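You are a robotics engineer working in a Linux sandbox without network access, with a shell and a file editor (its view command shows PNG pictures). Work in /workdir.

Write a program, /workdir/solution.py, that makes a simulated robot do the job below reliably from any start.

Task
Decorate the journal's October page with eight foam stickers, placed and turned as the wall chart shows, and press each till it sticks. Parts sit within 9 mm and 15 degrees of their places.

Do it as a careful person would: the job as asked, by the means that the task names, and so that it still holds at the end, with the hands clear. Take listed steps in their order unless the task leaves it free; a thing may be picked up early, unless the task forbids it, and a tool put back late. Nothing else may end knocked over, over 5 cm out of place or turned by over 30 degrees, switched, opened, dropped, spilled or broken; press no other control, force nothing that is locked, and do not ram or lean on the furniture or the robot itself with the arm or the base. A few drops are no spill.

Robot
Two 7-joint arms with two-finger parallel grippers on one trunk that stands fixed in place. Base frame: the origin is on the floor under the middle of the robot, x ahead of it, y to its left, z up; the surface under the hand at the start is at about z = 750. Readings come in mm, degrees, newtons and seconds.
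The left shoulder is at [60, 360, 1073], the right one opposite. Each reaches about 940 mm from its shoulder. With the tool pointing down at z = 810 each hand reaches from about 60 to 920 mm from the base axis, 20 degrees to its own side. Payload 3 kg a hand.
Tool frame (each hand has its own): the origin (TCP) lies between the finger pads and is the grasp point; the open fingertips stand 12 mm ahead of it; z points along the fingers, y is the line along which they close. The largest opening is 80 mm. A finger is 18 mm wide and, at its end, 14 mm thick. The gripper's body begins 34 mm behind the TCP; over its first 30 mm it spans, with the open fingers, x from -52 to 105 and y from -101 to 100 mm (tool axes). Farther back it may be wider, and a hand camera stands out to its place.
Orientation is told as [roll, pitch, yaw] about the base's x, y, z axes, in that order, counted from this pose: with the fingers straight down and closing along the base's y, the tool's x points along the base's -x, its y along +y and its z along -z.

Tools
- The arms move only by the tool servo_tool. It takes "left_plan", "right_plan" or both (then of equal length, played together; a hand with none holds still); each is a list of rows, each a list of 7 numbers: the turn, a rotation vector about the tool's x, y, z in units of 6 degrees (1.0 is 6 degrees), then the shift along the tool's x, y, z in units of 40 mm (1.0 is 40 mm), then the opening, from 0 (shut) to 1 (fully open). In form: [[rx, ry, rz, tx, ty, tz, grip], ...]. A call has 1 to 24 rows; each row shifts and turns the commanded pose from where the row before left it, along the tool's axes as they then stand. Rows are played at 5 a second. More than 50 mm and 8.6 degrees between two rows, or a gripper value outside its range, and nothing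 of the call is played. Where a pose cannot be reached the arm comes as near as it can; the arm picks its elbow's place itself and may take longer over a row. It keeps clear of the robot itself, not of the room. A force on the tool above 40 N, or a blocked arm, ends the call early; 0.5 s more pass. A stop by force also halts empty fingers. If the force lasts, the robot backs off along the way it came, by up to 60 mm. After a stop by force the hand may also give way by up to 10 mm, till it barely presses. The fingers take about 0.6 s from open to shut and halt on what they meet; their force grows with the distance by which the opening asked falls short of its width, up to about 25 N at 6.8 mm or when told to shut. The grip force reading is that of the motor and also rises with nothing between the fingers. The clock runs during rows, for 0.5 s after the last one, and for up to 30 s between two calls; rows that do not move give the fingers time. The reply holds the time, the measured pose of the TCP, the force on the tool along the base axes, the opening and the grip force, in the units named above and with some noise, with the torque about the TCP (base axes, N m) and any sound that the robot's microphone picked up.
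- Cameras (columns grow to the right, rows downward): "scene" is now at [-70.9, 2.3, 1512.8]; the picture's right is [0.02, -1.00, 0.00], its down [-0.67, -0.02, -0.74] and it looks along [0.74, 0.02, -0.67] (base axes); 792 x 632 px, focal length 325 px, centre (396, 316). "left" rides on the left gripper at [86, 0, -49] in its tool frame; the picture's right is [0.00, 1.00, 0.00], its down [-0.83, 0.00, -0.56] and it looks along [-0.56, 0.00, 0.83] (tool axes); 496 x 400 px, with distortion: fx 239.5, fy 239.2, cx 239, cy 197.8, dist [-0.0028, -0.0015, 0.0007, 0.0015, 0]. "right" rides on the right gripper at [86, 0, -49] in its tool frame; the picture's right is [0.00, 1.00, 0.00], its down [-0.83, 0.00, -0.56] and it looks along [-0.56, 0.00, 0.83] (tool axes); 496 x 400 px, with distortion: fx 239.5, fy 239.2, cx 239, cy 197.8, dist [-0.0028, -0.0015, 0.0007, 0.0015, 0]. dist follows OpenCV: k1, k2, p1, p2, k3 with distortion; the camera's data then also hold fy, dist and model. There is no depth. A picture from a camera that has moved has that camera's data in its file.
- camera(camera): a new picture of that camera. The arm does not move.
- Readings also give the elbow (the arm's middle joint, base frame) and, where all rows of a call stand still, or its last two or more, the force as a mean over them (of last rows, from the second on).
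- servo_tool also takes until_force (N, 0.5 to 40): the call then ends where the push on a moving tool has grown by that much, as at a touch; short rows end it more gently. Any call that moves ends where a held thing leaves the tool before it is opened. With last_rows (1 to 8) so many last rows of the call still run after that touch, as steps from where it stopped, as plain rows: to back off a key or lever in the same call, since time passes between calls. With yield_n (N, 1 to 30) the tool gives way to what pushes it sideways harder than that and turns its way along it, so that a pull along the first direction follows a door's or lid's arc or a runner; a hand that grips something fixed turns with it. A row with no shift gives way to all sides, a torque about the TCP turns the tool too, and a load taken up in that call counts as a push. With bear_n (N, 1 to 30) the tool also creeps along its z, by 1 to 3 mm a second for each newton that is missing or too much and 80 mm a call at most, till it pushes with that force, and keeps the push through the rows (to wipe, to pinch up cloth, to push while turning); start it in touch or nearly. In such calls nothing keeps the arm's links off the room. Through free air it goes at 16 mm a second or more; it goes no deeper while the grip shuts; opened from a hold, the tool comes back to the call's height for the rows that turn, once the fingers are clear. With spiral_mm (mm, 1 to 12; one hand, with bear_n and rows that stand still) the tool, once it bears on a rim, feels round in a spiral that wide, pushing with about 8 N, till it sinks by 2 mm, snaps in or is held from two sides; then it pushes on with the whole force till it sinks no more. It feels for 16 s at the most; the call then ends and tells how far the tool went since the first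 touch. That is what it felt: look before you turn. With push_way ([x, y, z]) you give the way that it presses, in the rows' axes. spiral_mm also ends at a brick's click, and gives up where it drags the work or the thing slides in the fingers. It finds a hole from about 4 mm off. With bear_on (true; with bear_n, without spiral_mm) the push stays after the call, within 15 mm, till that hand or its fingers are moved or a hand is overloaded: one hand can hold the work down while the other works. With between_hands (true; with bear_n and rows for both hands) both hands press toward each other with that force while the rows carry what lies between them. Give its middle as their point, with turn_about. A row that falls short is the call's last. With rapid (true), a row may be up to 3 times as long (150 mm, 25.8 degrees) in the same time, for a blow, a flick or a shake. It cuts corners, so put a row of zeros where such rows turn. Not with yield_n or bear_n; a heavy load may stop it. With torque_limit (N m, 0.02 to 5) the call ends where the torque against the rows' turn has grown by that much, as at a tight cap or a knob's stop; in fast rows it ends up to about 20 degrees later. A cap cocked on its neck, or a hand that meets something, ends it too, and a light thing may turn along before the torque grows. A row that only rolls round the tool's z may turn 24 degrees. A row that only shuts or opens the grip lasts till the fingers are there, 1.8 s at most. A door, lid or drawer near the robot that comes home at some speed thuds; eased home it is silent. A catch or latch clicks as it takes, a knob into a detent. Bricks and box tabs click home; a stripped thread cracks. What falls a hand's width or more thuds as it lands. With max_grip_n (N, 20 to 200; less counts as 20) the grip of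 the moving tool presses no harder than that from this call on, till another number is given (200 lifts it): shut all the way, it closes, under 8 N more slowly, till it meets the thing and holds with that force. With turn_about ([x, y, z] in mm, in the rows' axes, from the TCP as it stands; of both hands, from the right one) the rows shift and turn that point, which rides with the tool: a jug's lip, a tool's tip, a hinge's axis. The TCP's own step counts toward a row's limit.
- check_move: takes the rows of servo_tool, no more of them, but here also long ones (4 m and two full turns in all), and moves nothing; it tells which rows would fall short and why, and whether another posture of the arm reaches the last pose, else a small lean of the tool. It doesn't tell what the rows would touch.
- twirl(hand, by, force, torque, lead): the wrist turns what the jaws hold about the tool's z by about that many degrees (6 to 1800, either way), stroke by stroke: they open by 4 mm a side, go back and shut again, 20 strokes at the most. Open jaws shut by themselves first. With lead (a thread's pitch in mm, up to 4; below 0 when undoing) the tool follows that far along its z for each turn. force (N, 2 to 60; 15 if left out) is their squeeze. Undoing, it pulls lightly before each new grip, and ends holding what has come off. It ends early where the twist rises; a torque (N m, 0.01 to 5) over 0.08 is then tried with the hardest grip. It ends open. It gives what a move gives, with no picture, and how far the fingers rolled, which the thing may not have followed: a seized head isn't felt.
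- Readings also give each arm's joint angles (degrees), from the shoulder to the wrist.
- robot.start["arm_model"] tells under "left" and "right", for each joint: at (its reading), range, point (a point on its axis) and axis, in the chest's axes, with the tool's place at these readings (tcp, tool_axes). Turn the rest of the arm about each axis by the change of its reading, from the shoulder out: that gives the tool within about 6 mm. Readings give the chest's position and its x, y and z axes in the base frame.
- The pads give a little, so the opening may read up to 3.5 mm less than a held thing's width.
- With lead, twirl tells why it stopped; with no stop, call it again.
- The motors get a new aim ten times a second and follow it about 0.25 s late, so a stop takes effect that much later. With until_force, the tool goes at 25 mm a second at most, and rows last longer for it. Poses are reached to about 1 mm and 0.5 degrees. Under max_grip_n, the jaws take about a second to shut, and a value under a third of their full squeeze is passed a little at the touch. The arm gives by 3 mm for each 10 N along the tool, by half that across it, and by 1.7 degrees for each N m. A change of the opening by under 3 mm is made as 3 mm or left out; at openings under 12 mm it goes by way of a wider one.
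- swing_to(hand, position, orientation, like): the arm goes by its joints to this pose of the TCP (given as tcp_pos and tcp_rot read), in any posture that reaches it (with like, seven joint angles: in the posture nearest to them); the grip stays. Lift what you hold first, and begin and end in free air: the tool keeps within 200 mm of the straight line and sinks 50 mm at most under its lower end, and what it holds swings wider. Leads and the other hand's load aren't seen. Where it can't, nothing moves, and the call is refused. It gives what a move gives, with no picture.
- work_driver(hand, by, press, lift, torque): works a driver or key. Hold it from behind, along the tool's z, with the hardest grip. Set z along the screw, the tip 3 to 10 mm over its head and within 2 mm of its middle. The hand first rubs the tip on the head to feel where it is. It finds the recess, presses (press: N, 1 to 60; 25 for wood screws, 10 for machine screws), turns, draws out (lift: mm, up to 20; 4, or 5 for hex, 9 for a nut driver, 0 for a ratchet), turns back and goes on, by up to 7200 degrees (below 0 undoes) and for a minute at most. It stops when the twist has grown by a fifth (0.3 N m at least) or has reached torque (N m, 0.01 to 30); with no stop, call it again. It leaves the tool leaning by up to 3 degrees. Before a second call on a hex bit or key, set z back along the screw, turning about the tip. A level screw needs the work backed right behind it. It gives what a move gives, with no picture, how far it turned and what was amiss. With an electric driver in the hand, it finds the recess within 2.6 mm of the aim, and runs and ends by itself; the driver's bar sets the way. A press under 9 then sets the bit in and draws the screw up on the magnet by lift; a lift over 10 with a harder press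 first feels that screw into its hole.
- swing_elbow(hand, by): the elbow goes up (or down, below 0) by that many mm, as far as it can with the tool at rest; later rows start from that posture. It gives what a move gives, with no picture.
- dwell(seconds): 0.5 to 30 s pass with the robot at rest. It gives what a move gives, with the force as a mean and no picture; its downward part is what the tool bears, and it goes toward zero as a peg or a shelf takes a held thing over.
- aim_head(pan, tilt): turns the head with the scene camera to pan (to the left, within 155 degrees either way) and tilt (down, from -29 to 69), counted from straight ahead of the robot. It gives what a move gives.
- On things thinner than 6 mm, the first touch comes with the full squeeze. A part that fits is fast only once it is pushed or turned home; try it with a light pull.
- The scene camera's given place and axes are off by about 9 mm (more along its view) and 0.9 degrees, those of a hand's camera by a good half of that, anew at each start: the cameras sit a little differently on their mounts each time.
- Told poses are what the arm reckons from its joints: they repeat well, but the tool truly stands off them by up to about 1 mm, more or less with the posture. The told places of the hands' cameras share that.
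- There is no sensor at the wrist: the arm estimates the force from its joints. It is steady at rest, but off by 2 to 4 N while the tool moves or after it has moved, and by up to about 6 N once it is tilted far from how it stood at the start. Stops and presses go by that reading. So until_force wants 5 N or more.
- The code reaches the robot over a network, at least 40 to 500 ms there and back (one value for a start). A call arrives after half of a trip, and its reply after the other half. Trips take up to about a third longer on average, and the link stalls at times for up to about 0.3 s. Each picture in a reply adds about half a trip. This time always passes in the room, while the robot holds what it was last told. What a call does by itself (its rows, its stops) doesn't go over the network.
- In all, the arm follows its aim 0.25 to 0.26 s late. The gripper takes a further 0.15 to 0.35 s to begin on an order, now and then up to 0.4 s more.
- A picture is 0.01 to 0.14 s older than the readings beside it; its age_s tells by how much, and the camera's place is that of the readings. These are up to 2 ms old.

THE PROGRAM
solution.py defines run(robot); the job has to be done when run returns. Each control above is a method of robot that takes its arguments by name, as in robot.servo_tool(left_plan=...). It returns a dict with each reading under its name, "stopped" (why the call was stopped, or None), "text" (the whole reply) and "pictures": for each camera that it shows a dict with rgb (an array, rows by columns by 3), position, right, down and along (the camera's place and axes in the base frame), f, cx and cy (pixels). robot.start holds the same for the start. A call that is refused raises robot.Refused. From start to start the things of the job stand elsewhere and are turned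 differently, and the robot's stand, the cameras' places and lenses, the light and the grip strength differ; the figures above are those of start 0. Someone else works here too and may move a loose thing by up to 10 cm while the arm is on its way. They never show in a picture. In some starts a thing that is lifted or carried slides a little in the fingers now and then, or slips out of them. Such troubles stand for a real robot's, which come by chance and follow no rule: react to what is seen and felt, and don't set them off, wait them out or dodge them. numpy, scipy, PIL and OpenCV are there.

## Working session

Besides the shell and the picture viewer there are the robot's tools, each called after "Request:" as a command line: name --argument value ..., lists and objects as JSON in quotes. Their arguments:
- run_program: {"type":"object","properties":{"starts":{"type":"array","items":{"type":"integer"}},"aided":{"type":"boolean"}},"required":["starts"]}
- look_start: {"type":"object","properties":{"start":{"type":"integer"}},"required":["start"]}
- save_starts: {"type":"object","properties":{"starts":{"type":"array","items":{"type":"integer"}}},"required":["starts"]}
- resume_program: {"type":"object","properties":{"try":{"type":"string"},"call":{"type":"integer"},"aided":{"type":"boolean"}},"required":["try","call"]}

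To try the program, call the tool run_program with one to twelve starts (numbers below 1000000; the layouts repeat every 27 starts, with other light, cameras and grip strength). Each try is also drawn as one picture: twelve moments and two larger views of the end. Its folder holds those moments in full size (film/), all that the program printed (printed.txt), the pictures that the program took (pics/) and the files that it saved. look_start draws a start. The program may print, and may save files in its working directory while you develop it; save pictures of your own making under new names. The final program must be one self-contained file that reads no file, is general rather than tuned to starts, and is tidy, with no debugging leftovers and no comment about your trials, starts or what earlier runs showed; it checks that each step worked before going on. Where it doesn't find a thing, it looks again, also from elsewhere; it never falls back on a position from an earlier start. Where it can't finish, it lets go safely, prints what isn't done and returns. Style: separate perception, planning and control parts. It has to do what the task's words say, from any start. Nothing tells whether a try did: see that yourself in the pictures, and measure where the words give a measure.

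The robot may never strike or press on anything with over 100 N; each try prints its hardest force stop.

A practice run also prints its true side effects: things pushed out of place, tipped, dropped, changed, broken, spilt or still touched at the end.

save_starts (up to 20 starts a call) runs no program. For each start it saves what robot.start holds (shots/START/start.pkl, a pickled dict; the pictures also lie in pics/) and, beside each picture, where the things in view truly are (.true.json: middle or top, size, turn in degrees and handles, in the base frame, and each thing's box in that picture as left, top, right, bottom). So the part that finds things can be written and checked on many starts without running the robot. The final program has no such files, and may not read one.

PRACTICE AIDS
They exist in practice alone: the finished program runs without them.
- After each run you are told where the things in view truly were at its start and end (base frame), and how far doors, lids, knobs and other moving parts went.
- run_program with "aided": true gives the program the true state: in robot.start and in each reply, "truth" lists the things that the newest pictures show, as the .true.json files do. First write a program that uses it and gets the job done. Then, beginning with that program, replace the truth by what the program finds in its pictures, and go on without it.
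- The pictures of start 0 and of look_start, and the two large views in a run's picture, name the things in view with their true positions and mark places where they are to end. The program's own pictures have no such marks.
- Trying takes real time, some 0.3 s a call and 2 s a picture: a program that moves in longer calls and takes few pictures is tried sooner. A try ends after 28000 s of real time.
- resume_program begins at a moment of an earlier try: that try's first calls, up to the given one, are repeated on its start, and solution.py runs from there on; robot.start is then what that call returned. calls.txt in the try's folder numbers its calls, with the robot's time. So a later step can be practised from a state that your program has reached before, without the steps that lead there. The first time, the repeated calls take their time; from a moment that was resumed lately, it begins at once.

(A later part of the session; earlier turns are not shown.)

```bash
cd /workdir && cat parts/p8_job.py
```

```text
# ---------------------------------------------------------------------------------------------
# The job
# ---------------------------------------------------------------------------------------------

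HOVER = 35.0                  # height over a sticker of the last look before touching it
CLOSE_ENOUGH = (4.0, 6.0)     # offset and turn at which a sticker is left where it lies
GOOD_ENOUGH = (6.0, 10.0)     # the same, once it has been moved several times
TOLERANCE = (9.0, 15.0)
PRESS_FORCE, PRESS_SECONDS = 9.0, 2.0
LEAST_LEAN = 12.0             # a sticker that seems to lean less is handled as a level one
CLEAR_COST = 25.0             # a dearer move would bring the fingers onto something
MOVES_IN_A_ROW, MOST_MOVES, MOST_VAIN_HUNTS = 5, 14, 3    # for each sticker
ROUNDS = 4


def within(offset, limits):
    return offset[0] <= limits[0] and offset[1] <= limits[1]


class Desk:
    """What is known of the things on the desk."""

    def __init__(self, obstacles, page):
        self.obstacles, self.page = obstacles, page
        self.places = {}     # of the stickers, where they were last seen or let go
        self.rack = None

    def on_page(self, place, margin=0.0):
        over = np.all(np.abs(self.page.inward(place.xy)) < PAGE_SIZE / 2 + margin)
        return over and place.z < RAIL_Z

    def page_moved_to(self, page):
        for sticker, place in self.places.items():
            if self.on_page(place):
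                self.places[sticker] = page.carrying(place.relative_to(self.page))
        self.page = page

    def rack_moved(self, seen):
        """Follow the rack after some of the untouched stickers on it, and those after the rack."""
        self.rack.follow(seen)
        for sticker, home in self.rack.homes.items():
            self.places[sticker] = seen.get(sticker, self.rack.place.carrying(home))

    def grounds(self, point, reach):
        """The heights that a sticker can rest on within reach of a point."""
        heights = [TABLE_Z]
        if self.rack.covers(point, reach):
            heights += [RACK_FLOOR_Z, RAIL_Z]
        elif np.all(np.abs(self.page.inward(point)) < PAGE_SIZE / 2 + reach):
            heights += [PAGE_Z]
        return heights

    def settled(self, sticker, place):
        """A roughly measured place, corrected by what the sticker must be resting on."""
        if place.lean < LEAST_LEAN:
            place = Place(*place[:4])
        error = min(sticker.lowest_at(place) - np.array(self.grounds(place.xy, 10.0)), key=abs)
        return place._replace(z=place.z - error) if abs(error) < 6.0 else place

    def gripping_place(self, sticker):
        """Where the fingers go for a sticker: for a leaning one, well down toward its foot."""
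        place = self.places[sticker]
        if not place.lean:
            return place
        xy = self.rack.beside_rails(place.xy, 14.0) if self.rack.covers(place.xy, 8.0) else place.xy
        face_z = place.face_height(xy)
        ground = max(z for z in self.grounds(xy, 12.0) if z < face_z - 3.0 or z == TABLE_Z)
        tips = max(sticker.lowest_at(place), face_z - 12.0, ground if ground < RAIL_Z else TABLE_Z)
        return Place(*xy, tips + THICKNESS, *place[3:])

    def around(self, handled):
        """What is in the way when a sticker is handled."""
        spine = PAGE_SIZE[1] / 2
        facing_page = grid(np.arange(-105.0, 106.0, 3.0), np.arange(spine + 1, spine + 40, 4.0))
        this_page = grid(np.linspace(-0.5, 0.5, 53), np.linspace(-0.5, 0.5, 35)) * PAGE_SIZE
        points = [self.rack.tops(),
                  at_height(self.page.outward(this_page.reshape(-1, 2)), self.page.z),
                  at_height(self.page.outward(facing_page.reshape(-1, 2)), self.page.z + 8.0)]
        for sticker, place in self.places.items():
            if sticker is not handled:
                rings = np.r_[sticker.outline[::3], 0.5 * sticker.outline[::12]]
                points.append(place.on_face(turned(rings, place.turn)))
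        return Surroundings(self.obstacles, np.concatenate(points))

    def raised_things(self, handled):
        clutter = self.around(handled).clutter
        return clutter[np.abs(clutter[:, 2] - self.page.z) > 1.0, :2]

    def goal_is_free(self, sticker):
        room = np.float32(self.page.carrying(sticker.goal).outward(sticker.face.outline))
        return not any(cv2.intersectConvexConvex(room, np.float32(place.outward(other.outline)))[0]
                       for other, place in self.places.items() if other is not sticker)

    def table_spots(self):
        """Points of the table before the journal."""
        ahead = -PAGE_SIZE[0] / 2 - np.array([75.0, 110.0, 145.0])
        return self.page.outward(grid(ahead, np.arange(-240.0, 121.0, 40.0)).reshape(-1, 2))

    def resting_places(self, sticker, lettering):
        """Free places on the page where a sticker can be laid to be gripped anew."""
        spots = grid(np.arange(-80.0, 81.0, 8.0), np.arange(-44.0, 45.0, 8.0)).reshape(-1, 2)
        taken = np.r_[self.page.inward(self.raised_things(sticker)), lettering.points[::20]]
        room = cKDTree(taken).query(spots)[0] - np.linalg.norm(sticker.outline, axis=1).max()
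        room = np.minimum(room, 8.0) - 0.01 * np.linalg.norm(spots - [-50, -20], axis=1)
        chosen = []
        for spot in spots[np.argsort(-room)[:np.sum(room > -2.0)]]:
            if all(np.linalg.norm(spot - other) > 35 for other in chosen):
                chosen.append(spot)
        return [self.page.carrying(Place(*spot, THICKNESS, turn))
                for spot in chosen[:4] for turn in (0, 30, -30, 60, -60, 90, -90, 135, -135, 180)]


def places_to_look(middle):
    """A point, then points around it, the nearest first."""
    offsets = grid(*[170.0 * np.arange(-3, 4)] * 2).reshape(-1, 2)
    points = middle + offsets[np.argsort(np.linalg.norm(offsets, axis=1), kind="stable")]
    return [point for point in points if 380 < point[0] < 950 and abs(point[1]) < 500]


class Job:
    def __init__(self, robot):
        self.arms = {hand: Arm(robot, hand) for hand in HANDS}
        self.working = None
        self.desk = self.lettering = None
        self.stickers = []
        self.penalties = defaultdict(float)    # sticker's side -> added costs of its grips
        self.lost = set()      # stickers whose place and height must be found anew
        self.ways = {}         # sticker -> points that it was carried over, the last first
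        self.moves, self.vain_hunts = Counter(), Counter()
        self.placed, self.pressed = set(), set()
        self.troubles = {}

    # --- moving ---

    def go(self, arm, pose, pace=40.0):
        arm.follow(plan_route(arm.hand, arm.pose, pose, self.desk.obstacles, arm.holding), pace)

    def travel(self, hand, pose):
        """Take an empty hand to a pose, with the other one out of the way."""
        arm = self.arms[hand]
        if self.working != hand or arm.wound_up:
            self.park()
        self.working = hand
        try:
            self.go(arm, pose)
        except OutOfReach:
            self.park()
            self.working = hand
            self.go(arm, pose)
        return arm

    def park(self):
        """Take the working hand aside, and unwind its arm there."""
        arm = self.arms.get(self.working)
        if arm is None:
            return
        try:
            self.go(arm, PARKED[arm.hand])
        except OutOfReach:
            if np.linalg.norm(arm.pose[:3] - PARKED[arm.hand][:3]) > 100.0:
                raise
        if arm.wound_up or np.linalg.norm(arm.pose - PARKED[arm.hand]) > 5.0:
            arm.swing_home()
        self.working = None

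    def with_change_of_arm(self, hand, cost):
        return cost + (0.0 if hand == self.working else 0.7)

    def overview(self, point, z, distance):
        """A steep view of a point of the desk by the better placed arm; None if out of reach."""
        plans = {hand: plan_view(hand, np.r_[point, z], distance, self.desk.obstacles, arm.pose)
                 for hand, arm in self.arms.items()}
        hand = min(HANDS, key=lambda hand: self.with_change_of_arm(hand, plans[hand][0]))
        cost, pose = plans[hand]
        if not np.isfinite(cost):
            return None
        self.arms[hand].set_opening(FULL_OPENING)
        try:
            return self.travel(hand, pose).look()
        except OutOfReach:
            return None

    # --- getting ready ---

    def face_wall(self, arm):
        """Yield views of the wall ahead from several places."""
        side = np.sign(SHOULDER[arm.hand][1])
        for x, y, z in ((680, 250, 1100), (680, 80, 1100), (640, 420, 1100), (600, 200, 1220),
                        (660, 330, 1040), (620, 130, 1040), (600, 500, 1160)):
            arm.follow([np.array([x, side * y, z, 0.0, CAMERA_SLANT - 90.0])])
            yield arm.look()

    def calibrate(self, arm):
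        """Measure how the camera sits, from views that show each pad against the bare wall."""
        arm.set_opening(FULL_OPENING)
        marks = {}
        for view in self.face_wall(arm):
            marks = {side: pad_marks(view, side) or marks.get(side) for side in (-1, 1)}
            mount = measure_mount(view, marks) if all(marks.values()) else None
            if mount is not None:
                arm.mount = mount
                return
        raise Failure(f"the {arm.hand} camera doesn't show the finger pads")

    def study_chart(self, arm):
        """Find the chart, judge its distance from two views, and read it from close by."""
        for far in self.face_wall(arm):
            far_corners = find_chart_frame(far)
            if far_corners is None:
                continue
            closer = 70.0 * unit(far.rays(far_corners).mean(0))
            arm.follow([raised(arm.pose + np.r_[closer, 0, 0], 20.0)])
            near = arm.look()
            near_corners = find_chart_frame(near)
            if near_corners is None:
                continue
            frame = triangulate([far, near], [far_corners, near_corners])
            distance = max(np.ptp(frame[:, 2]) * near.lens[1, 1] / 250.0, 220.0)
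            for farther, aside in ((1.0, 0.0), (1.1, 50.0), (1.25, -50.0)):
                eye = frame.mean(0) + [-farther * distance, aside, 0.23 * farther * distance]
                pose = np.r_[eye - arm.axes @ CAMERA_AT, arm.pose[3:]]
                if np.isfinite(reach_costs(arm.hand, pose[None])[0]):
                    arm.follow([pose])
                    view = arm.look(frames=4)
                    corners = find_chart_frame(view)
                    chart = None if corners is None else read_chart(view, corners)
                    if chart:
                        return chart
        return None

    def scan(self, arm, point):
        """A view of the desk around a point from well above, and the stereo points in it."""
        middle = aimed_poses(np.r_[point, TABLE_Z], 390.0, [0.0], [10.0])[0]
        views = []
        for step in ((0, 0), (0, 40), (-40, 0), (0, -40), (40, 0)):
            arm.follow([middle + np.r_[step, 0, 0, 0]])
            views.append(arm.look())
        return views[0], stereo_points(views)

    def prepare(self):
        for arm in self.arms.values():
            arm.follow([raised(arm.pose, max(1050.0 - arm.pose[2], 0.0)), PARKED[arm.hand]])
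        chart, scans = None, []
        for hand, point in (("left", (640, 180)), ("right", (700, -120))):
            arm = self.arms[hand]
            self.calibrate(arm)
            chart = chart or self.study_chart(arm)
            scans.append(self.scan(arm, point))
            arm.follow([PARKED[hand]])
        if not chart:
            raise Failure("the wall chart couldn't be read")
        self.stickers, self.lettering = chart
        views, points = zip(*scans)
        ahead = views[0].on_level([views[0].lens[:2, 2]], PAGE_Z)[0]
        self.desk = Desk(Obstacles(np.concatenate(points)), Place(*ahead, PAGE_Z, 0.0))
        if not self.note_page(views[0], reach=220.0):
            self.see_page()
        self.find_rack(views[::-1])

    def stickers_around(self, point):
        """The places of the stickers that lie at the rails' height around a point."""
        places = {}
        for distance in (240.0, 290.0, 200.0):
            view = self.overview(point, RAIL_Z, distance)
            for sticker in self.stickers if view else ():
                seen = sticker.pattern.search(view, Place(*point, RAIL_Z + THICKNESS, 0.0), 140)
                if seen and seen.score > sticker.pattern.sure_score:
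                    places[sticker] = seen.place
            if len(places) in (0, STICKER_COUNT):
                break
            point = np.mean([place.xy for place in places.values()], 0)
        return places

    def find_rack(self, views):
        """Note where the stickers lie on the first green thing that carries most of them."""
        middle = np.mean([view.eye[:2] for view in views], 0)
        others = (self.overview(point, RAIL_Z, 330.0) for point in places_to_look(middle))
        for view in filter(None, chain(views, others)):
            for patch in green_patches(view):
                places = self.stickers_around(patch)
                if len(places) > STICKER_COUNT // 2:
                    self.desk.rack = Rack(places)
                    self.lost = set(self.stickers) - set(places)
                    self.desk.places = places | dict.fromkeys(self.lost, self.desk.rack.place)
                    return
        raise Failure("the rack with the stickers wasn't found")

    # --- looking ---

    def note_page(self, view, reach=130.0):
        page = self.desk.page
        seen = (self.lettering.search(view, page, 15, 8) if reach < 200 else None) \
            or self.lettering.search(view, page, reach, 45)
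        if seen:
            self.desk.page_moved_to(seen.place)
        return bool(seen)

    def see_page(self):
        """Measure the page's place; returns a view of the whole page."""
        for point in places_to_look(self.desk.page.xy):
            view = self.overview(point, PAGE_Z, 240.0)
            if view and self.note_page(view):
                if np.linalg.norm(self.desk.page.xy - point) < 25:
                    return view
                return self.see_page()
        raise Failure("the October page wasn't found")

    def note_rack(self, view, rack):
        """Look for the untouched stickers on a rack at this place, and follow it if they show."""
        homes = self.desk.rack.homes
        found = {sticker: sticker.pattern.search(view, rack.carrying(home), 20, 30)
                 for sticker, home in homes.items()}
        seen = {sticker: sighting.place for sticker, sighting in found.items() if sighting}
        if len(seen) > len(homes) / 2:
            self.desk.rack_moved(seen)

    def locate(self, sticker):
        """Measure a sticker's place, and that of the page or rack that it lies on."""
        desk = self.desk
        if desk.on_page(desk.places[sticker], margin=10.0):
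< truncated lines 323-372 >
....place)
                    if place:
                        sticker.up = side
                        return place, view
        self.vain_hunts[sticker] += 1
        raise Impasse("it wasn't found")

    def confirm(self, pattern, place):
        """A sticker's place, height and lean from two near views, or None if it isn't there."""
        first = self.overview(place.xy, np.clip(place.z, TABLE_Z, RAIL_Z), 180.0)
        if first is None:
            return None
        arm = self.arms[self.working]
        poses = arm.pose + np.outer([40.0, -40.0], np.r_[heading(arm.pose[3] + 90.0), 0, 0, 0])
        self.go(arm, poses[pose_costs(arm.hand, poses, self.desk.obstacles).argmin()])
        views = [first, arm.look()]
        found = [pattern.search(view, place, 30, 30, leniency=0.15) for view in views]
        if not all(found):
            return None
        pixels = [[view.pixels(np.array(seen.place[:3]))] for view, seen in zip(views, found)]
        start = Place(*triangulate(views, pixels)[0], *found[0].place[3:])
        place, score = pattern.refine(views, start, Place._fields)
        plausible = TABLE_Z - 2 < place.z < RAIL_Z + 40
        return place if plausible and score > pattern.sure_score else None

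    def last_look(self, arm, sticker, limits):
        """From just above a sticker, measure its place once more."""
        expected = self.desk.places[sticker]
        seen = sticker.pattern.search(arm.look(), expected, 12, 30)
        if not (seen and within(seen.place.offset_from(expected), limits)):
            self.lost.add(sticker)
            raise Failure("it wasn't where it had been seen")
        return seen.place

    # --- handling ---

    def plan_move(self, sticker, most_cost):
        """The grip for a sticker's next move, and the resting place if the move ends at one."""
        desk, grips = self.desk, grip_contacts(sticker.up).copy()
        source, around = desk.gripping_place(sticker), desk.around(sticker)
        grips.span += 0.2 * source.lean
        at_source = {hand: self.with_change_of_arm(hand, self.penalties[sticker.up])
                     + picking_costs(hand, grips, source, around) for hand in HANDS}
        if sticker.up is sticker.back:
            at_end = {hand: toppling_costs(hand, grips, source) for hand in HANDS}
        elif desk.goal_is_free(sticker):
            goal = desk.page.carrying(sticker.goal)
            at_end = {hand: laying_costs(hand, grips, goal, around) for hand in HANDS}
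        else:
            raise Impasse("another sticker lies in its place")
        rests = desk.resting_places(sticker, self.lettering)
        return plan_transfer(grips, at_source, at_end, rests, around, most_cost)

    def discourage(self, side, grip, by):
        """Make like grips less welcome, should the sticker need moving again."""
        grips = grip_contacts(side)
        alike = np.abs(wrapped(2 * (grips.yaw - grip.yaw))) < 20
        self.penalties[side] += by * alike * (1 + 0.5 * (grips.tilt == grip.tilt))

    def transfer(self, sticker, most_cost):
        """Move a sticker a step on: to its goal, onto its back, or to where that can be done."""
        desk = self.desk
        (_, hand, grip), rest = self.plan_move(sticker, most_cost)
        end_on_page = rest.relative_to(desk.page) if rest else sticker.goal
        if on_rail(desk.places[sticker]) and not (grip.depth or self.arms[hand].touches):
            self.feel_page(hand, sticker)
        self.moves[sticker] += 1
        self.discourage(sticker.up, grip, 0.4)
        self.ways.pop(sticker, None)
        self.pressed.clear()    # the fingers may brush any of them loose
        try:
            arm = self.pick(hand, sticker, grip)
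        except Failure:
            self.discourage(sticker.up, grip, 1.2)
            raise
        arm.trail = [arm.pose]
        try:
            arm.follow([raised(arm.pose, 12.0 + grip.depth)], pace=4.0)
            if sticker.up is sticker.back and not rest:
                self.topple(arm, sticker, grip)
            else:
                self.lay(arm, sticker, grip, end_on_page)
        except Failure:
            desk.places[sticker] = Place(*arm.pose[:2], TABLE_Z + THICKNESS, 0.0)
            self.ways[sticker] = subdivided([*arm.trail, arm.pose], 20.0, 360.0)[::-1, :2]
            raise

    def feel_page(self, hand, sticker):
        """Touch the page at a free place, so that the hand can then skim closely over a rail."""
        for rest in self.desk.resting_places(sticker, self.lettering):
            pose = within_twist(hand, np.array([*rest.xy, PAGE_Z + TIP_REACH, rest.turn, 0.0]))
            if pose_costs(hand, pose[None], self.desk.obstacles)[0] < 1.0:
                arm = self.travel(hand, raised(pose, HOVER))
                arm.set_opening(15.0)
                arm.set_down(pose)
                arm.follow([raised(pose, HOVER)])
                return

    def pick(self, hand, sticker, grip):
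        desk = self.desk
        hover = contact_poses(hand, grip, desk.gripping_place(sticker))
        height = HOVER - min(grip.tilt, 0) + 0.4 * desk.places[sticker].lean
        arm = self.travel(hand, raised(hover, height))
        arm.set_opening(grip.span + 2 * PICK_PLAY)
        desk.places[sticker] = self.last_look(arm, sticker, (7.0, 12.0))
        # From here on, a step that goes wrong may leave the sticker anywhere.
        desk.rack.homes.pop(sticker, None)
        self.lost.add(sticker)
        place = desk.gripping_place(sticker)
        pose = contact_poses(hand, grip, place)
        if on_rail(place):
            arm.feel_down(raised(pose, arm.touch_height - (grip.depth or -0.7)), 11.0)
        else:
            arm.set_down(pose, 4.0 if desk.on_page(place) and not place.lean else 28.0)
        tips = arm.pose[2] - tip_depth(grip.tilt) - arm.touch_height
        if tips > desk.places[sticker].face_height(place.xy) - 1.5:
            raise Failure("a finger came down on something")
        if not arm.grip(grip.width, SQUASH if grip.depth else 0.75 * SQUASH):
            raise Failure("the fingers didn't get hold of it")
        return arm

    def carry(self, arm, pose):
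        """Take a held sticker to a pose."""
        if arm.holding:
            self.go(arm, pose, pace=25.0)
        if not arm.holding:
            raise Failure("it slipped out of the fingers")

    def grip_as_held(self, arm, sticker, grip):
        """The grip as the camera shows it now; as it was, if the sticker doesn't show clearly."""
        hand = hand_place(arm.pose)
        turn = hand.turn - grip.yaw
        expected = Place(*(hand.xy - turned([grip.x, grip.y], turn)),
                         hand.z - tip_depth(grip.tilt) + THICKNESS + grip.depth, turn)
        squash = np.clip(arm.opening / grip.width, 0.7, 1.0)
        seen = grip.tilt > -15 and sticker.pattern.search(arm.look(), expected, 10, 36, squash)
        if not seen:
            return grip
        held, relative = grip.copy(), hand.relative_to(seen.place)
        held.x, held.y, held.yaw = relative.x, relative.y, relative.turn
        return held

    def topple(self, arm, sticker, grip):
        """Let go of a held sticker upright and moving, so that it trips over onto its back."""
        desk = self.desk
        start, end = plan_stroke(arm.hand, arm.pose, desk.table_spots(),
                                 desk.around(sticker).clutter[:, :2], desk.obstacles)
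        self.carry(arm, upright_over(start))
        try:
            arm.follow([raised(start, 60.0)])
            arm.raise_elbow()
            arm.follow([start], pace=20.0)
            arm.let_go_moving(end, grip.span + 25.0)
        finally:
            arm.follow([raised(arm.pose, 30.0), upright_over(arm.pose)])
        desk.places[sticker] = Place(*(0.6 * start + 0.4 * end)[:2], TABLE_Z + THICKNESS, 0.0)

    def lay(self, arm, sticker, grip, end_on_page):
        """Carry a held sticker to a place on the page, and let go of it there."""
        desk, hand = self.desk, arm.hand
        laying = contact_poses(hand, grip, desk.page.carrying(end_on_page))
        for distance in (115.0, 200.0):
            cost, pose = plan_view(hand, np.r_[desk.page.xy, PAGE_Z], distance, desk.obstacles,
                                   laying, steadiness=3.0)
            if np.isfinite(cost):
                self.carry(arm, pose)
                if self.note_page(arm.look()):
                    break
        around, grips = desk.around(sticker), np.rec.array([tuple(grip)], CONTACT)
        for end in [desk.page.carrying(end_on_page), *desk.resting_places(sticker, self.lettering)]:
            if np.isfinite(laying_costs(hand, grips, end, around)[0]):
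                break
        else:
            raise Failure("there is no place to lay it with this grip")
        self.carry(arm, raised(contact_poses(hand, grip, end), 15.0))
        held = self.grip_as_held(arm, sticker, grip)
        if np.isfinite(pose_costs(hand, contact_poses(hand, held, end)[None], desk.obstacles)[0]):
            grip = held
        pose = contact_poses(hand, grip, end)
        lift = LIFTS[release_costs(grips, pose[None], around).argmin()]
        if lift:
            arm.feel_down(raised(pose, arm.touch_height + lift), 4.0)
        else:
            arm.set_down(pose)
        arm.set_opening(grip.span + 2 * RELEASE_PLAY)
        desk.places[sticker] = end
        self.lost.discard(sticker)
        arm.follow([raised(arm.pose, 10.0)], pace=5.0)
        arm.set_opening(arm.asked_opening + 12.0)    # in case it still hangs on a pad
        arm.follow([raised(arm.pose, 12.0)], pace=12.0)

    def press(self, sticker):
        """Press a sticker onto the page with the shut fingertips."""
        place, contacts, costs = self.desk.places[sticker], press_contacts(), {}
        for hand, arm in self.arms.items():
            poses = raised(contact_poses(hand, contacts, place), THICKNESS)
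            costs[hand] = (self.with_change_of_arm(hand, contacts.cost)
                           + pose_costs(hand, poses, self.desk.obstacles)
                           + 0.002 * np.abs(poses[:, 3] - arm.pose[3]))
        cost, hand, contact = cheapest(costs, contacts)
        if not np.isfinite(cost):
            raise Failure("the fingers can't get at it")
        hover = raised(contact_poses(hand, contact, place), HOVER - min(contact.tilt, 0))
        arm = self.travel(hand, hover)
        place = self.last_look(arm, sticker, (6.0, 10.0))
        arm.set_opening(0.0)
        top = raised(contact_poses(hand, contact, place), THICKNESS)
        if arm.press_down(top, PRESS_FORCE, PRESS_SECONDS) < 0.8 * PRESS_FORCE:
            raise Failure("it wasn't pressed hard enough")

    # --- the steps of the job ---

    def offset(self, sticker):
        """How far a sticker is from its goal, by what was last seen."""
        return self.desk.places[sticker].offset_from(self.desk.page.carrying(sticker.goal))

    def lies_at_goal(self, sticker, limits):
        flat = sticker.up is sticker.face and not self.desk.places[sticker].lean
        return flat and within(self.offset(sticker), limits)

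    def give_up_step(self, sticker, failure):
        self.troubles[sticker] = str(failure)
        self.let_go()

    def bring_to_goal(self, sticker, most_cost):
        """Look and move a sticker in turn, until it is seen to lie at its goal."""
        for moves_left in range(MOVES_IN_A_ROW, -1, -1):
            try:
                self.locate(sticker)
                limits = CLOSE_ENOUGH if self.moves[sticker] < 3 else GOOD_ENOUGH
                if self.lies_at_goal(sticker, limits):
                    self.placed.add(sticker)
                    return
                if not moves_left or self.moves[sticker] >= MOST_MOVES:
                    raise Impasse("it couldn't be brought to its place")
                self.transfer(sticker, most_cost)
            except Failure as failure:
                self.give_up_step(sticker, failure)
                if isinstance(failure, Impasse):
                    return

    def fasten(self, sticker):
        """Press a placed sticker; after a press that didn't work, look for it and press anew."""
        for attempt in range(3):
            try:
                if attempt:
                    self.locate(sticker)
                if self.lies_at_goal(sticker, TOLERANCE):
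                    self.press(sticker)
                    self.pressed.add(sticker)
                return
            except Failure as failure:
                self.give_up_step(sticker, failure)

    def inspect(self):
        """Look at the page, and strike off the stickers that aren't at their goals any more."""
        for sticker in [sticker for sticker in self.stickers if sticker in self.placed]:
            try:
                self.locate(sticker)
                if not self.lies_at_goal(sticker, np.add(GOOD_ENOUGH, 1.0)):
                    raise Failure("it was shifted from its place")
            except Failure as failure:
                self.troubles[sticker] = str(failure)
                self.placed.discard(sticker)
                self.pressed.discard(sticker)

    def decorate(self):
        for _ in range(ROUNDS):
            for most_cost, sticker in product((CLEAR_COST, CLEAR_COST, np.inf), self.stickers):
                if sticker not in self.placed:
                    self.bring_to_goal(sticker, most_cost)
            for sticker in self.stickers:
                if sticker in self.placed - self.pressed:
                    self.fasten(sticker)
            self.inspect()
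            if len(self.pressed) == len(self.stickers):
                return

    def let_go(self):
        """Free the working hand: set down what it holds, and lift it off the desk."""
        arm = self.arms.get(self.working)
        if arm is None:
            return
        if arm.holding:
            arm.shift(DOWN * (arm.pose[2] - TABLE_Z), 3.0, rest=0, until_force=6.0)
            arm.shift(-DOWN, 1.0)
        if arm.asked_opening > 0.0:
            arm.set_opening(max(arm.asked_opening, arm.opening) + SQUASH + 2 * RELEASE_PLAY)
        arm.shift(-DOWN * max(CARRY_Z - arm.pose[2], 0.0), 10.0)

    def withdraw(self):
        self.let_go()
        self.park()

    def report(self):
        for sticker in self.stickers:
            if sticker in self.pressed:
                distance, turn = self.offset(sticker)
                print(f"Done: {sticker.name}, off by {distance:.1f} mm and {turn:.0f} degrees.")
            else:
                trouble = self.troubles.get(sticker, "it wasn't placed and pressed")
                print(f"Not done: {sticker.name}: {trouble}.")


def run(robot):
    job = Job(robot)
    try:
        job.prepare()
        job.decorate()
    except Failure as failure:
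        print(f"The job was given up: {failure}.")
    try:
        job.withdraw()
    except Failure as failure:
        print(f"The hands couldn't be parked: {failure}.")
    job.report()
```

```bash
cd /workdir && sed -n 318,378p parts/p8_job.py; cat parts/p3_patterns.py
```

```text
    def locate(self, sticker):
        """Measure a sticker's place, and that of the page or rack that it lies on."""
        desk = self.desk
        if desk.on_page(desk.places[sticker], margin=10.0):
            view = self.see_page()
        else:
            view = self.overview(desk.places[sticker].xy, desk.places[sticker].z, 220.0)
            if view:
                self.note_rack(view, desk.rack.place)
        seen = None
        if view and sticker not in self.lost:
            seen = sticker.pattern.search(view, desk.places[sticker], 10, 30)
        if seen:
            desk.places[sticker] = seen.place
        else:
            self.find_again(sticker)
        return desk.places[sticker]

    def find_again(self, sticker):
        """Find a lost sticker; if it moved along with the rack, follow the rack too."""
        desk = self.desk
        self.lost.add(sticker)
        place, view = self.hunt(sticker)
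        self.lost.discard(sticker)
        home = desk.rack.homes.get(sticker)
        if home and place.z > RAIL_Z and place.lean < LEAST_LEAN:
            self.note_rack(view, place.carrying(Place(0, 0, 0, 0).relative_to(home)))
        desk.places[sticker] = desk.settled(sticker, place)
        if home and not within(place.offset_from(desk.rack.place.carrying(home)), (4.0, 8.0)):
            del desk.rack.homes[sticker]

    def hunt(self, sticker):
        """Look for a sticker along its last way and all around; returns its place and a view."""
        desk, last = self.desk, self.desk.places[sticker].xy
        if self.vain_hunts[sticker] >= MOST_VAIN_HUNTS:
            raise Impasse("it wasn't found")
        likely = [*self.ways.get(sticker, []), last, desk.rack.place.xy, desk.page.xy]
        visited = []
        for point in chain(likely, places_to_look(last)):
            # The sticker sheets beyond the journal show the same pictures.
            if np.all(desk.page.inward(point) > PAGE_SIZE / 2 * [-1.5, 1]) or any(
                    np.linalg.norm(point - other) < 80 for other in visited):
                continue
            visited.append(point)
            view = self.overview(point, PAGE_Z, 260.0 - 30.0 * self.vain_hunts[sticker])
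            if view is None:
                continue
            planes = [Place(*point, z + THICKNESS, 0.0) for z in desk.grounds(point, 120.0)]
            if np.linalg.norm(point - desk.rack.place.xy) < 130:
                planes += desk.rack.slopes()
            for side in (sticker.face, sticker.back):
                found = filter(None, (side.pattern.search(view, plane, 120) for plane in planes))
                for seen in sorted(found, key=lambda seen: -seen.score)[:2]:
                    place = self.confirm(side.pattern, seen.place)
                    if place:
                        sticker.up = side
                        return place, view
        self.vain_hunts[sticker] += 1
        raise Impasse("it wasn't found")



# ---------------------------------------------------------------------------------------------
# Perception: finding known flat pictures
# ---------------------------------------------------------------------------------------------

FINE = 2    # pixels per mm of the patterns cut from the chart


class Sighting(NamedTuple):
    place: Place
    score: float    # correlation with the pattern; 1 is a perfect match


def standardised(values):
    values = values - values.mean(0)
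    return values.ravel() / max(np.linalg.norm(values), 1e-9)


class Pattern:
    """A flat picture of known size, cut from the chart, that can be looked for in views."""

    def __init__(self, layer, sheet, mask, middle, least_score):
        """layer: name of the views' layer that sheet is from; middle: in pixels of sheet."""
        self.layer, self.least_score = layer, least_score
        self.sure_score = least_score + 0.1     # for a match where nothing was expected
        self.sheet, self.mask, self.middle = np.atleast_3d(sheet), mask.astype(np.float32), middle
        self.points = (np.argwhere(mask) - middle) / FINE
        self.values = self.sheet[mask]
        self.radius = int(np.linalg.norm(self.points, axis=1).max()) + 2

    def stencil(self, turn):
        """The pattern so turned, at one pixel per mm: its mask and its standardised values."""
        span = np.arange(-self.radius, self.radius + 1)
        source = (self.middle + FINE * turned(grid(span, span), -turn))[..., ::-1]
        source = source.astype(np.float32)
        mask = cv2.remap(self.mask, source, None, cv2.INTER_LINEAR) > 0.5
        soft = cv2.GaussianBlur(self.sheet, (0, 0), FINE)
        values = np.atleast_3d(cv2.remap(soft, source, None, cv2.INTER_LINEAR))
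        values[mask] = standardised(values[mask]).reshape(-1, values.shape[2])
        return mask.astype(np.float32), values * mask[..., None]

    def search(self, view, around, reach, turn_range=180.0, squash=1.0, leniency=0.0):
        """The best sighting within reach of a place and in its plane, or None."""
        span = np.arange(-int(reach) - self.radius, int(reach) + self.radius + 1)
        points = around.on_face(grid(span, span))
        seen = view.sample(view.free, points) > 0.99
        if seen.sum() < 0.5 * len(self.points) / FINE ** 2:
            return None
        plan = np.atleast_3d(view.sample(getattr(view, self.layer), points))
        plan = (plan - np.median(plan[seen], 0)) * seen[..., None]
        plan = np.atleast_3d(cv2.GaussianBlur(plan, (0, 0), 0.8))
        channels, power = cv2.split(plan), np.sum(plan ** 2, 2)
        floor = 0.1 * self.values.var(0).sum()
        step = min(12.0, 200.0 / self.radius)
        peaks = []
        for turn in around.turn + step * np.arange(-(turn_range // step), turn_range // step + 1):
            mask, values = self.stencil(turn)
            area = mask.sum()
            sums = sum(cv2.matchTemplate(channel, mask, cv2.TM_CCORR) ** 2 for channel in channels)
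            spread = cv2.matchTemplate(power, mask, cv2.TM_CCORR) - sums / area
            score = (cv2.matchTemplate(plan, values, cv2.TM_CCORR)
                     / np.sqrt(np.maximum(spread, floor * area)))
            best = np.unravel_index(np.argmax(score), score.shape)
            middle = around.on_face(np.subtract(best, int(reach)))
            peaks.append((score[best], Place(*middle, turn, around.lean_x, around.lean_y)))
        peaks.sort(key=lambda peak: -peak[0])
        free = ("x", "y", "turn", "lean_x", "lean_y") if around.lean else ("x", "y", "turn")
        fits = [self.refine([view], place, free, squash) for _, place in peaks[:3]]
        best = max(fits, key=lambda fit: fit.score)
        in_range = best.place.offset_from(around)[1] <= turn_range + step
        return best if in_range and best.score >= self.least_score - leniency else None

    def spread_out(self, place, view, squash):
        """The pattern's points at a place, narrowed along the viewing hand's closing axis."""
        points = turned(self.points[::2], place.turn)
        closing = view.axes[:2, 1]
        return place.on_face(points + np.outer(points @ closing, closing) * (squash - 1.0))[None]

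    def refine(self, views, place, free, squash=1.0):
        """Fit some fields of the place so that the pattern agrees best with all the views."""
        shown = [view.sample(view.free, self.spread_out(place, view, squash))[0] > 0.99
                 for view in views]
        if min(part.mean() for part in shown) < 0.6:
            return Sighting(place, 0.0)
        wanted = np.concatenate([standardised(self.values[::2][part]) for part in shown])

        def observed(guess):
            return np.concatenate([standardised(view.sample(
                getattr(view, self.layer), self.spread_out(Place(*guess), view, squash))[0][part])
                for view, part in zip(views, shown)])

        steps = np.diag([0.4, 0.4, 0.4, 30.0 / self.radius, 2.0, 2.0])[np.isin(Place._fields, free)]
        guess = np.array(place, float)
        for _ in range(20):
            slopes = np.stack([observed(guess + s) - observed(guess - s) for s in steps], 1) / 2
            change = np.linalg.lstsq(slopes, wanted - observed(guess), rcond=None)[0]
            guess += np.clip(change, -3, 3) @ steps
            if np.abs(change).max() < 0.03:
                break
        guess[3] = wrapped(guess[3])
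        return Sighting(Place(*guess), float(observed(guess) @ wanted) / len(views))
```

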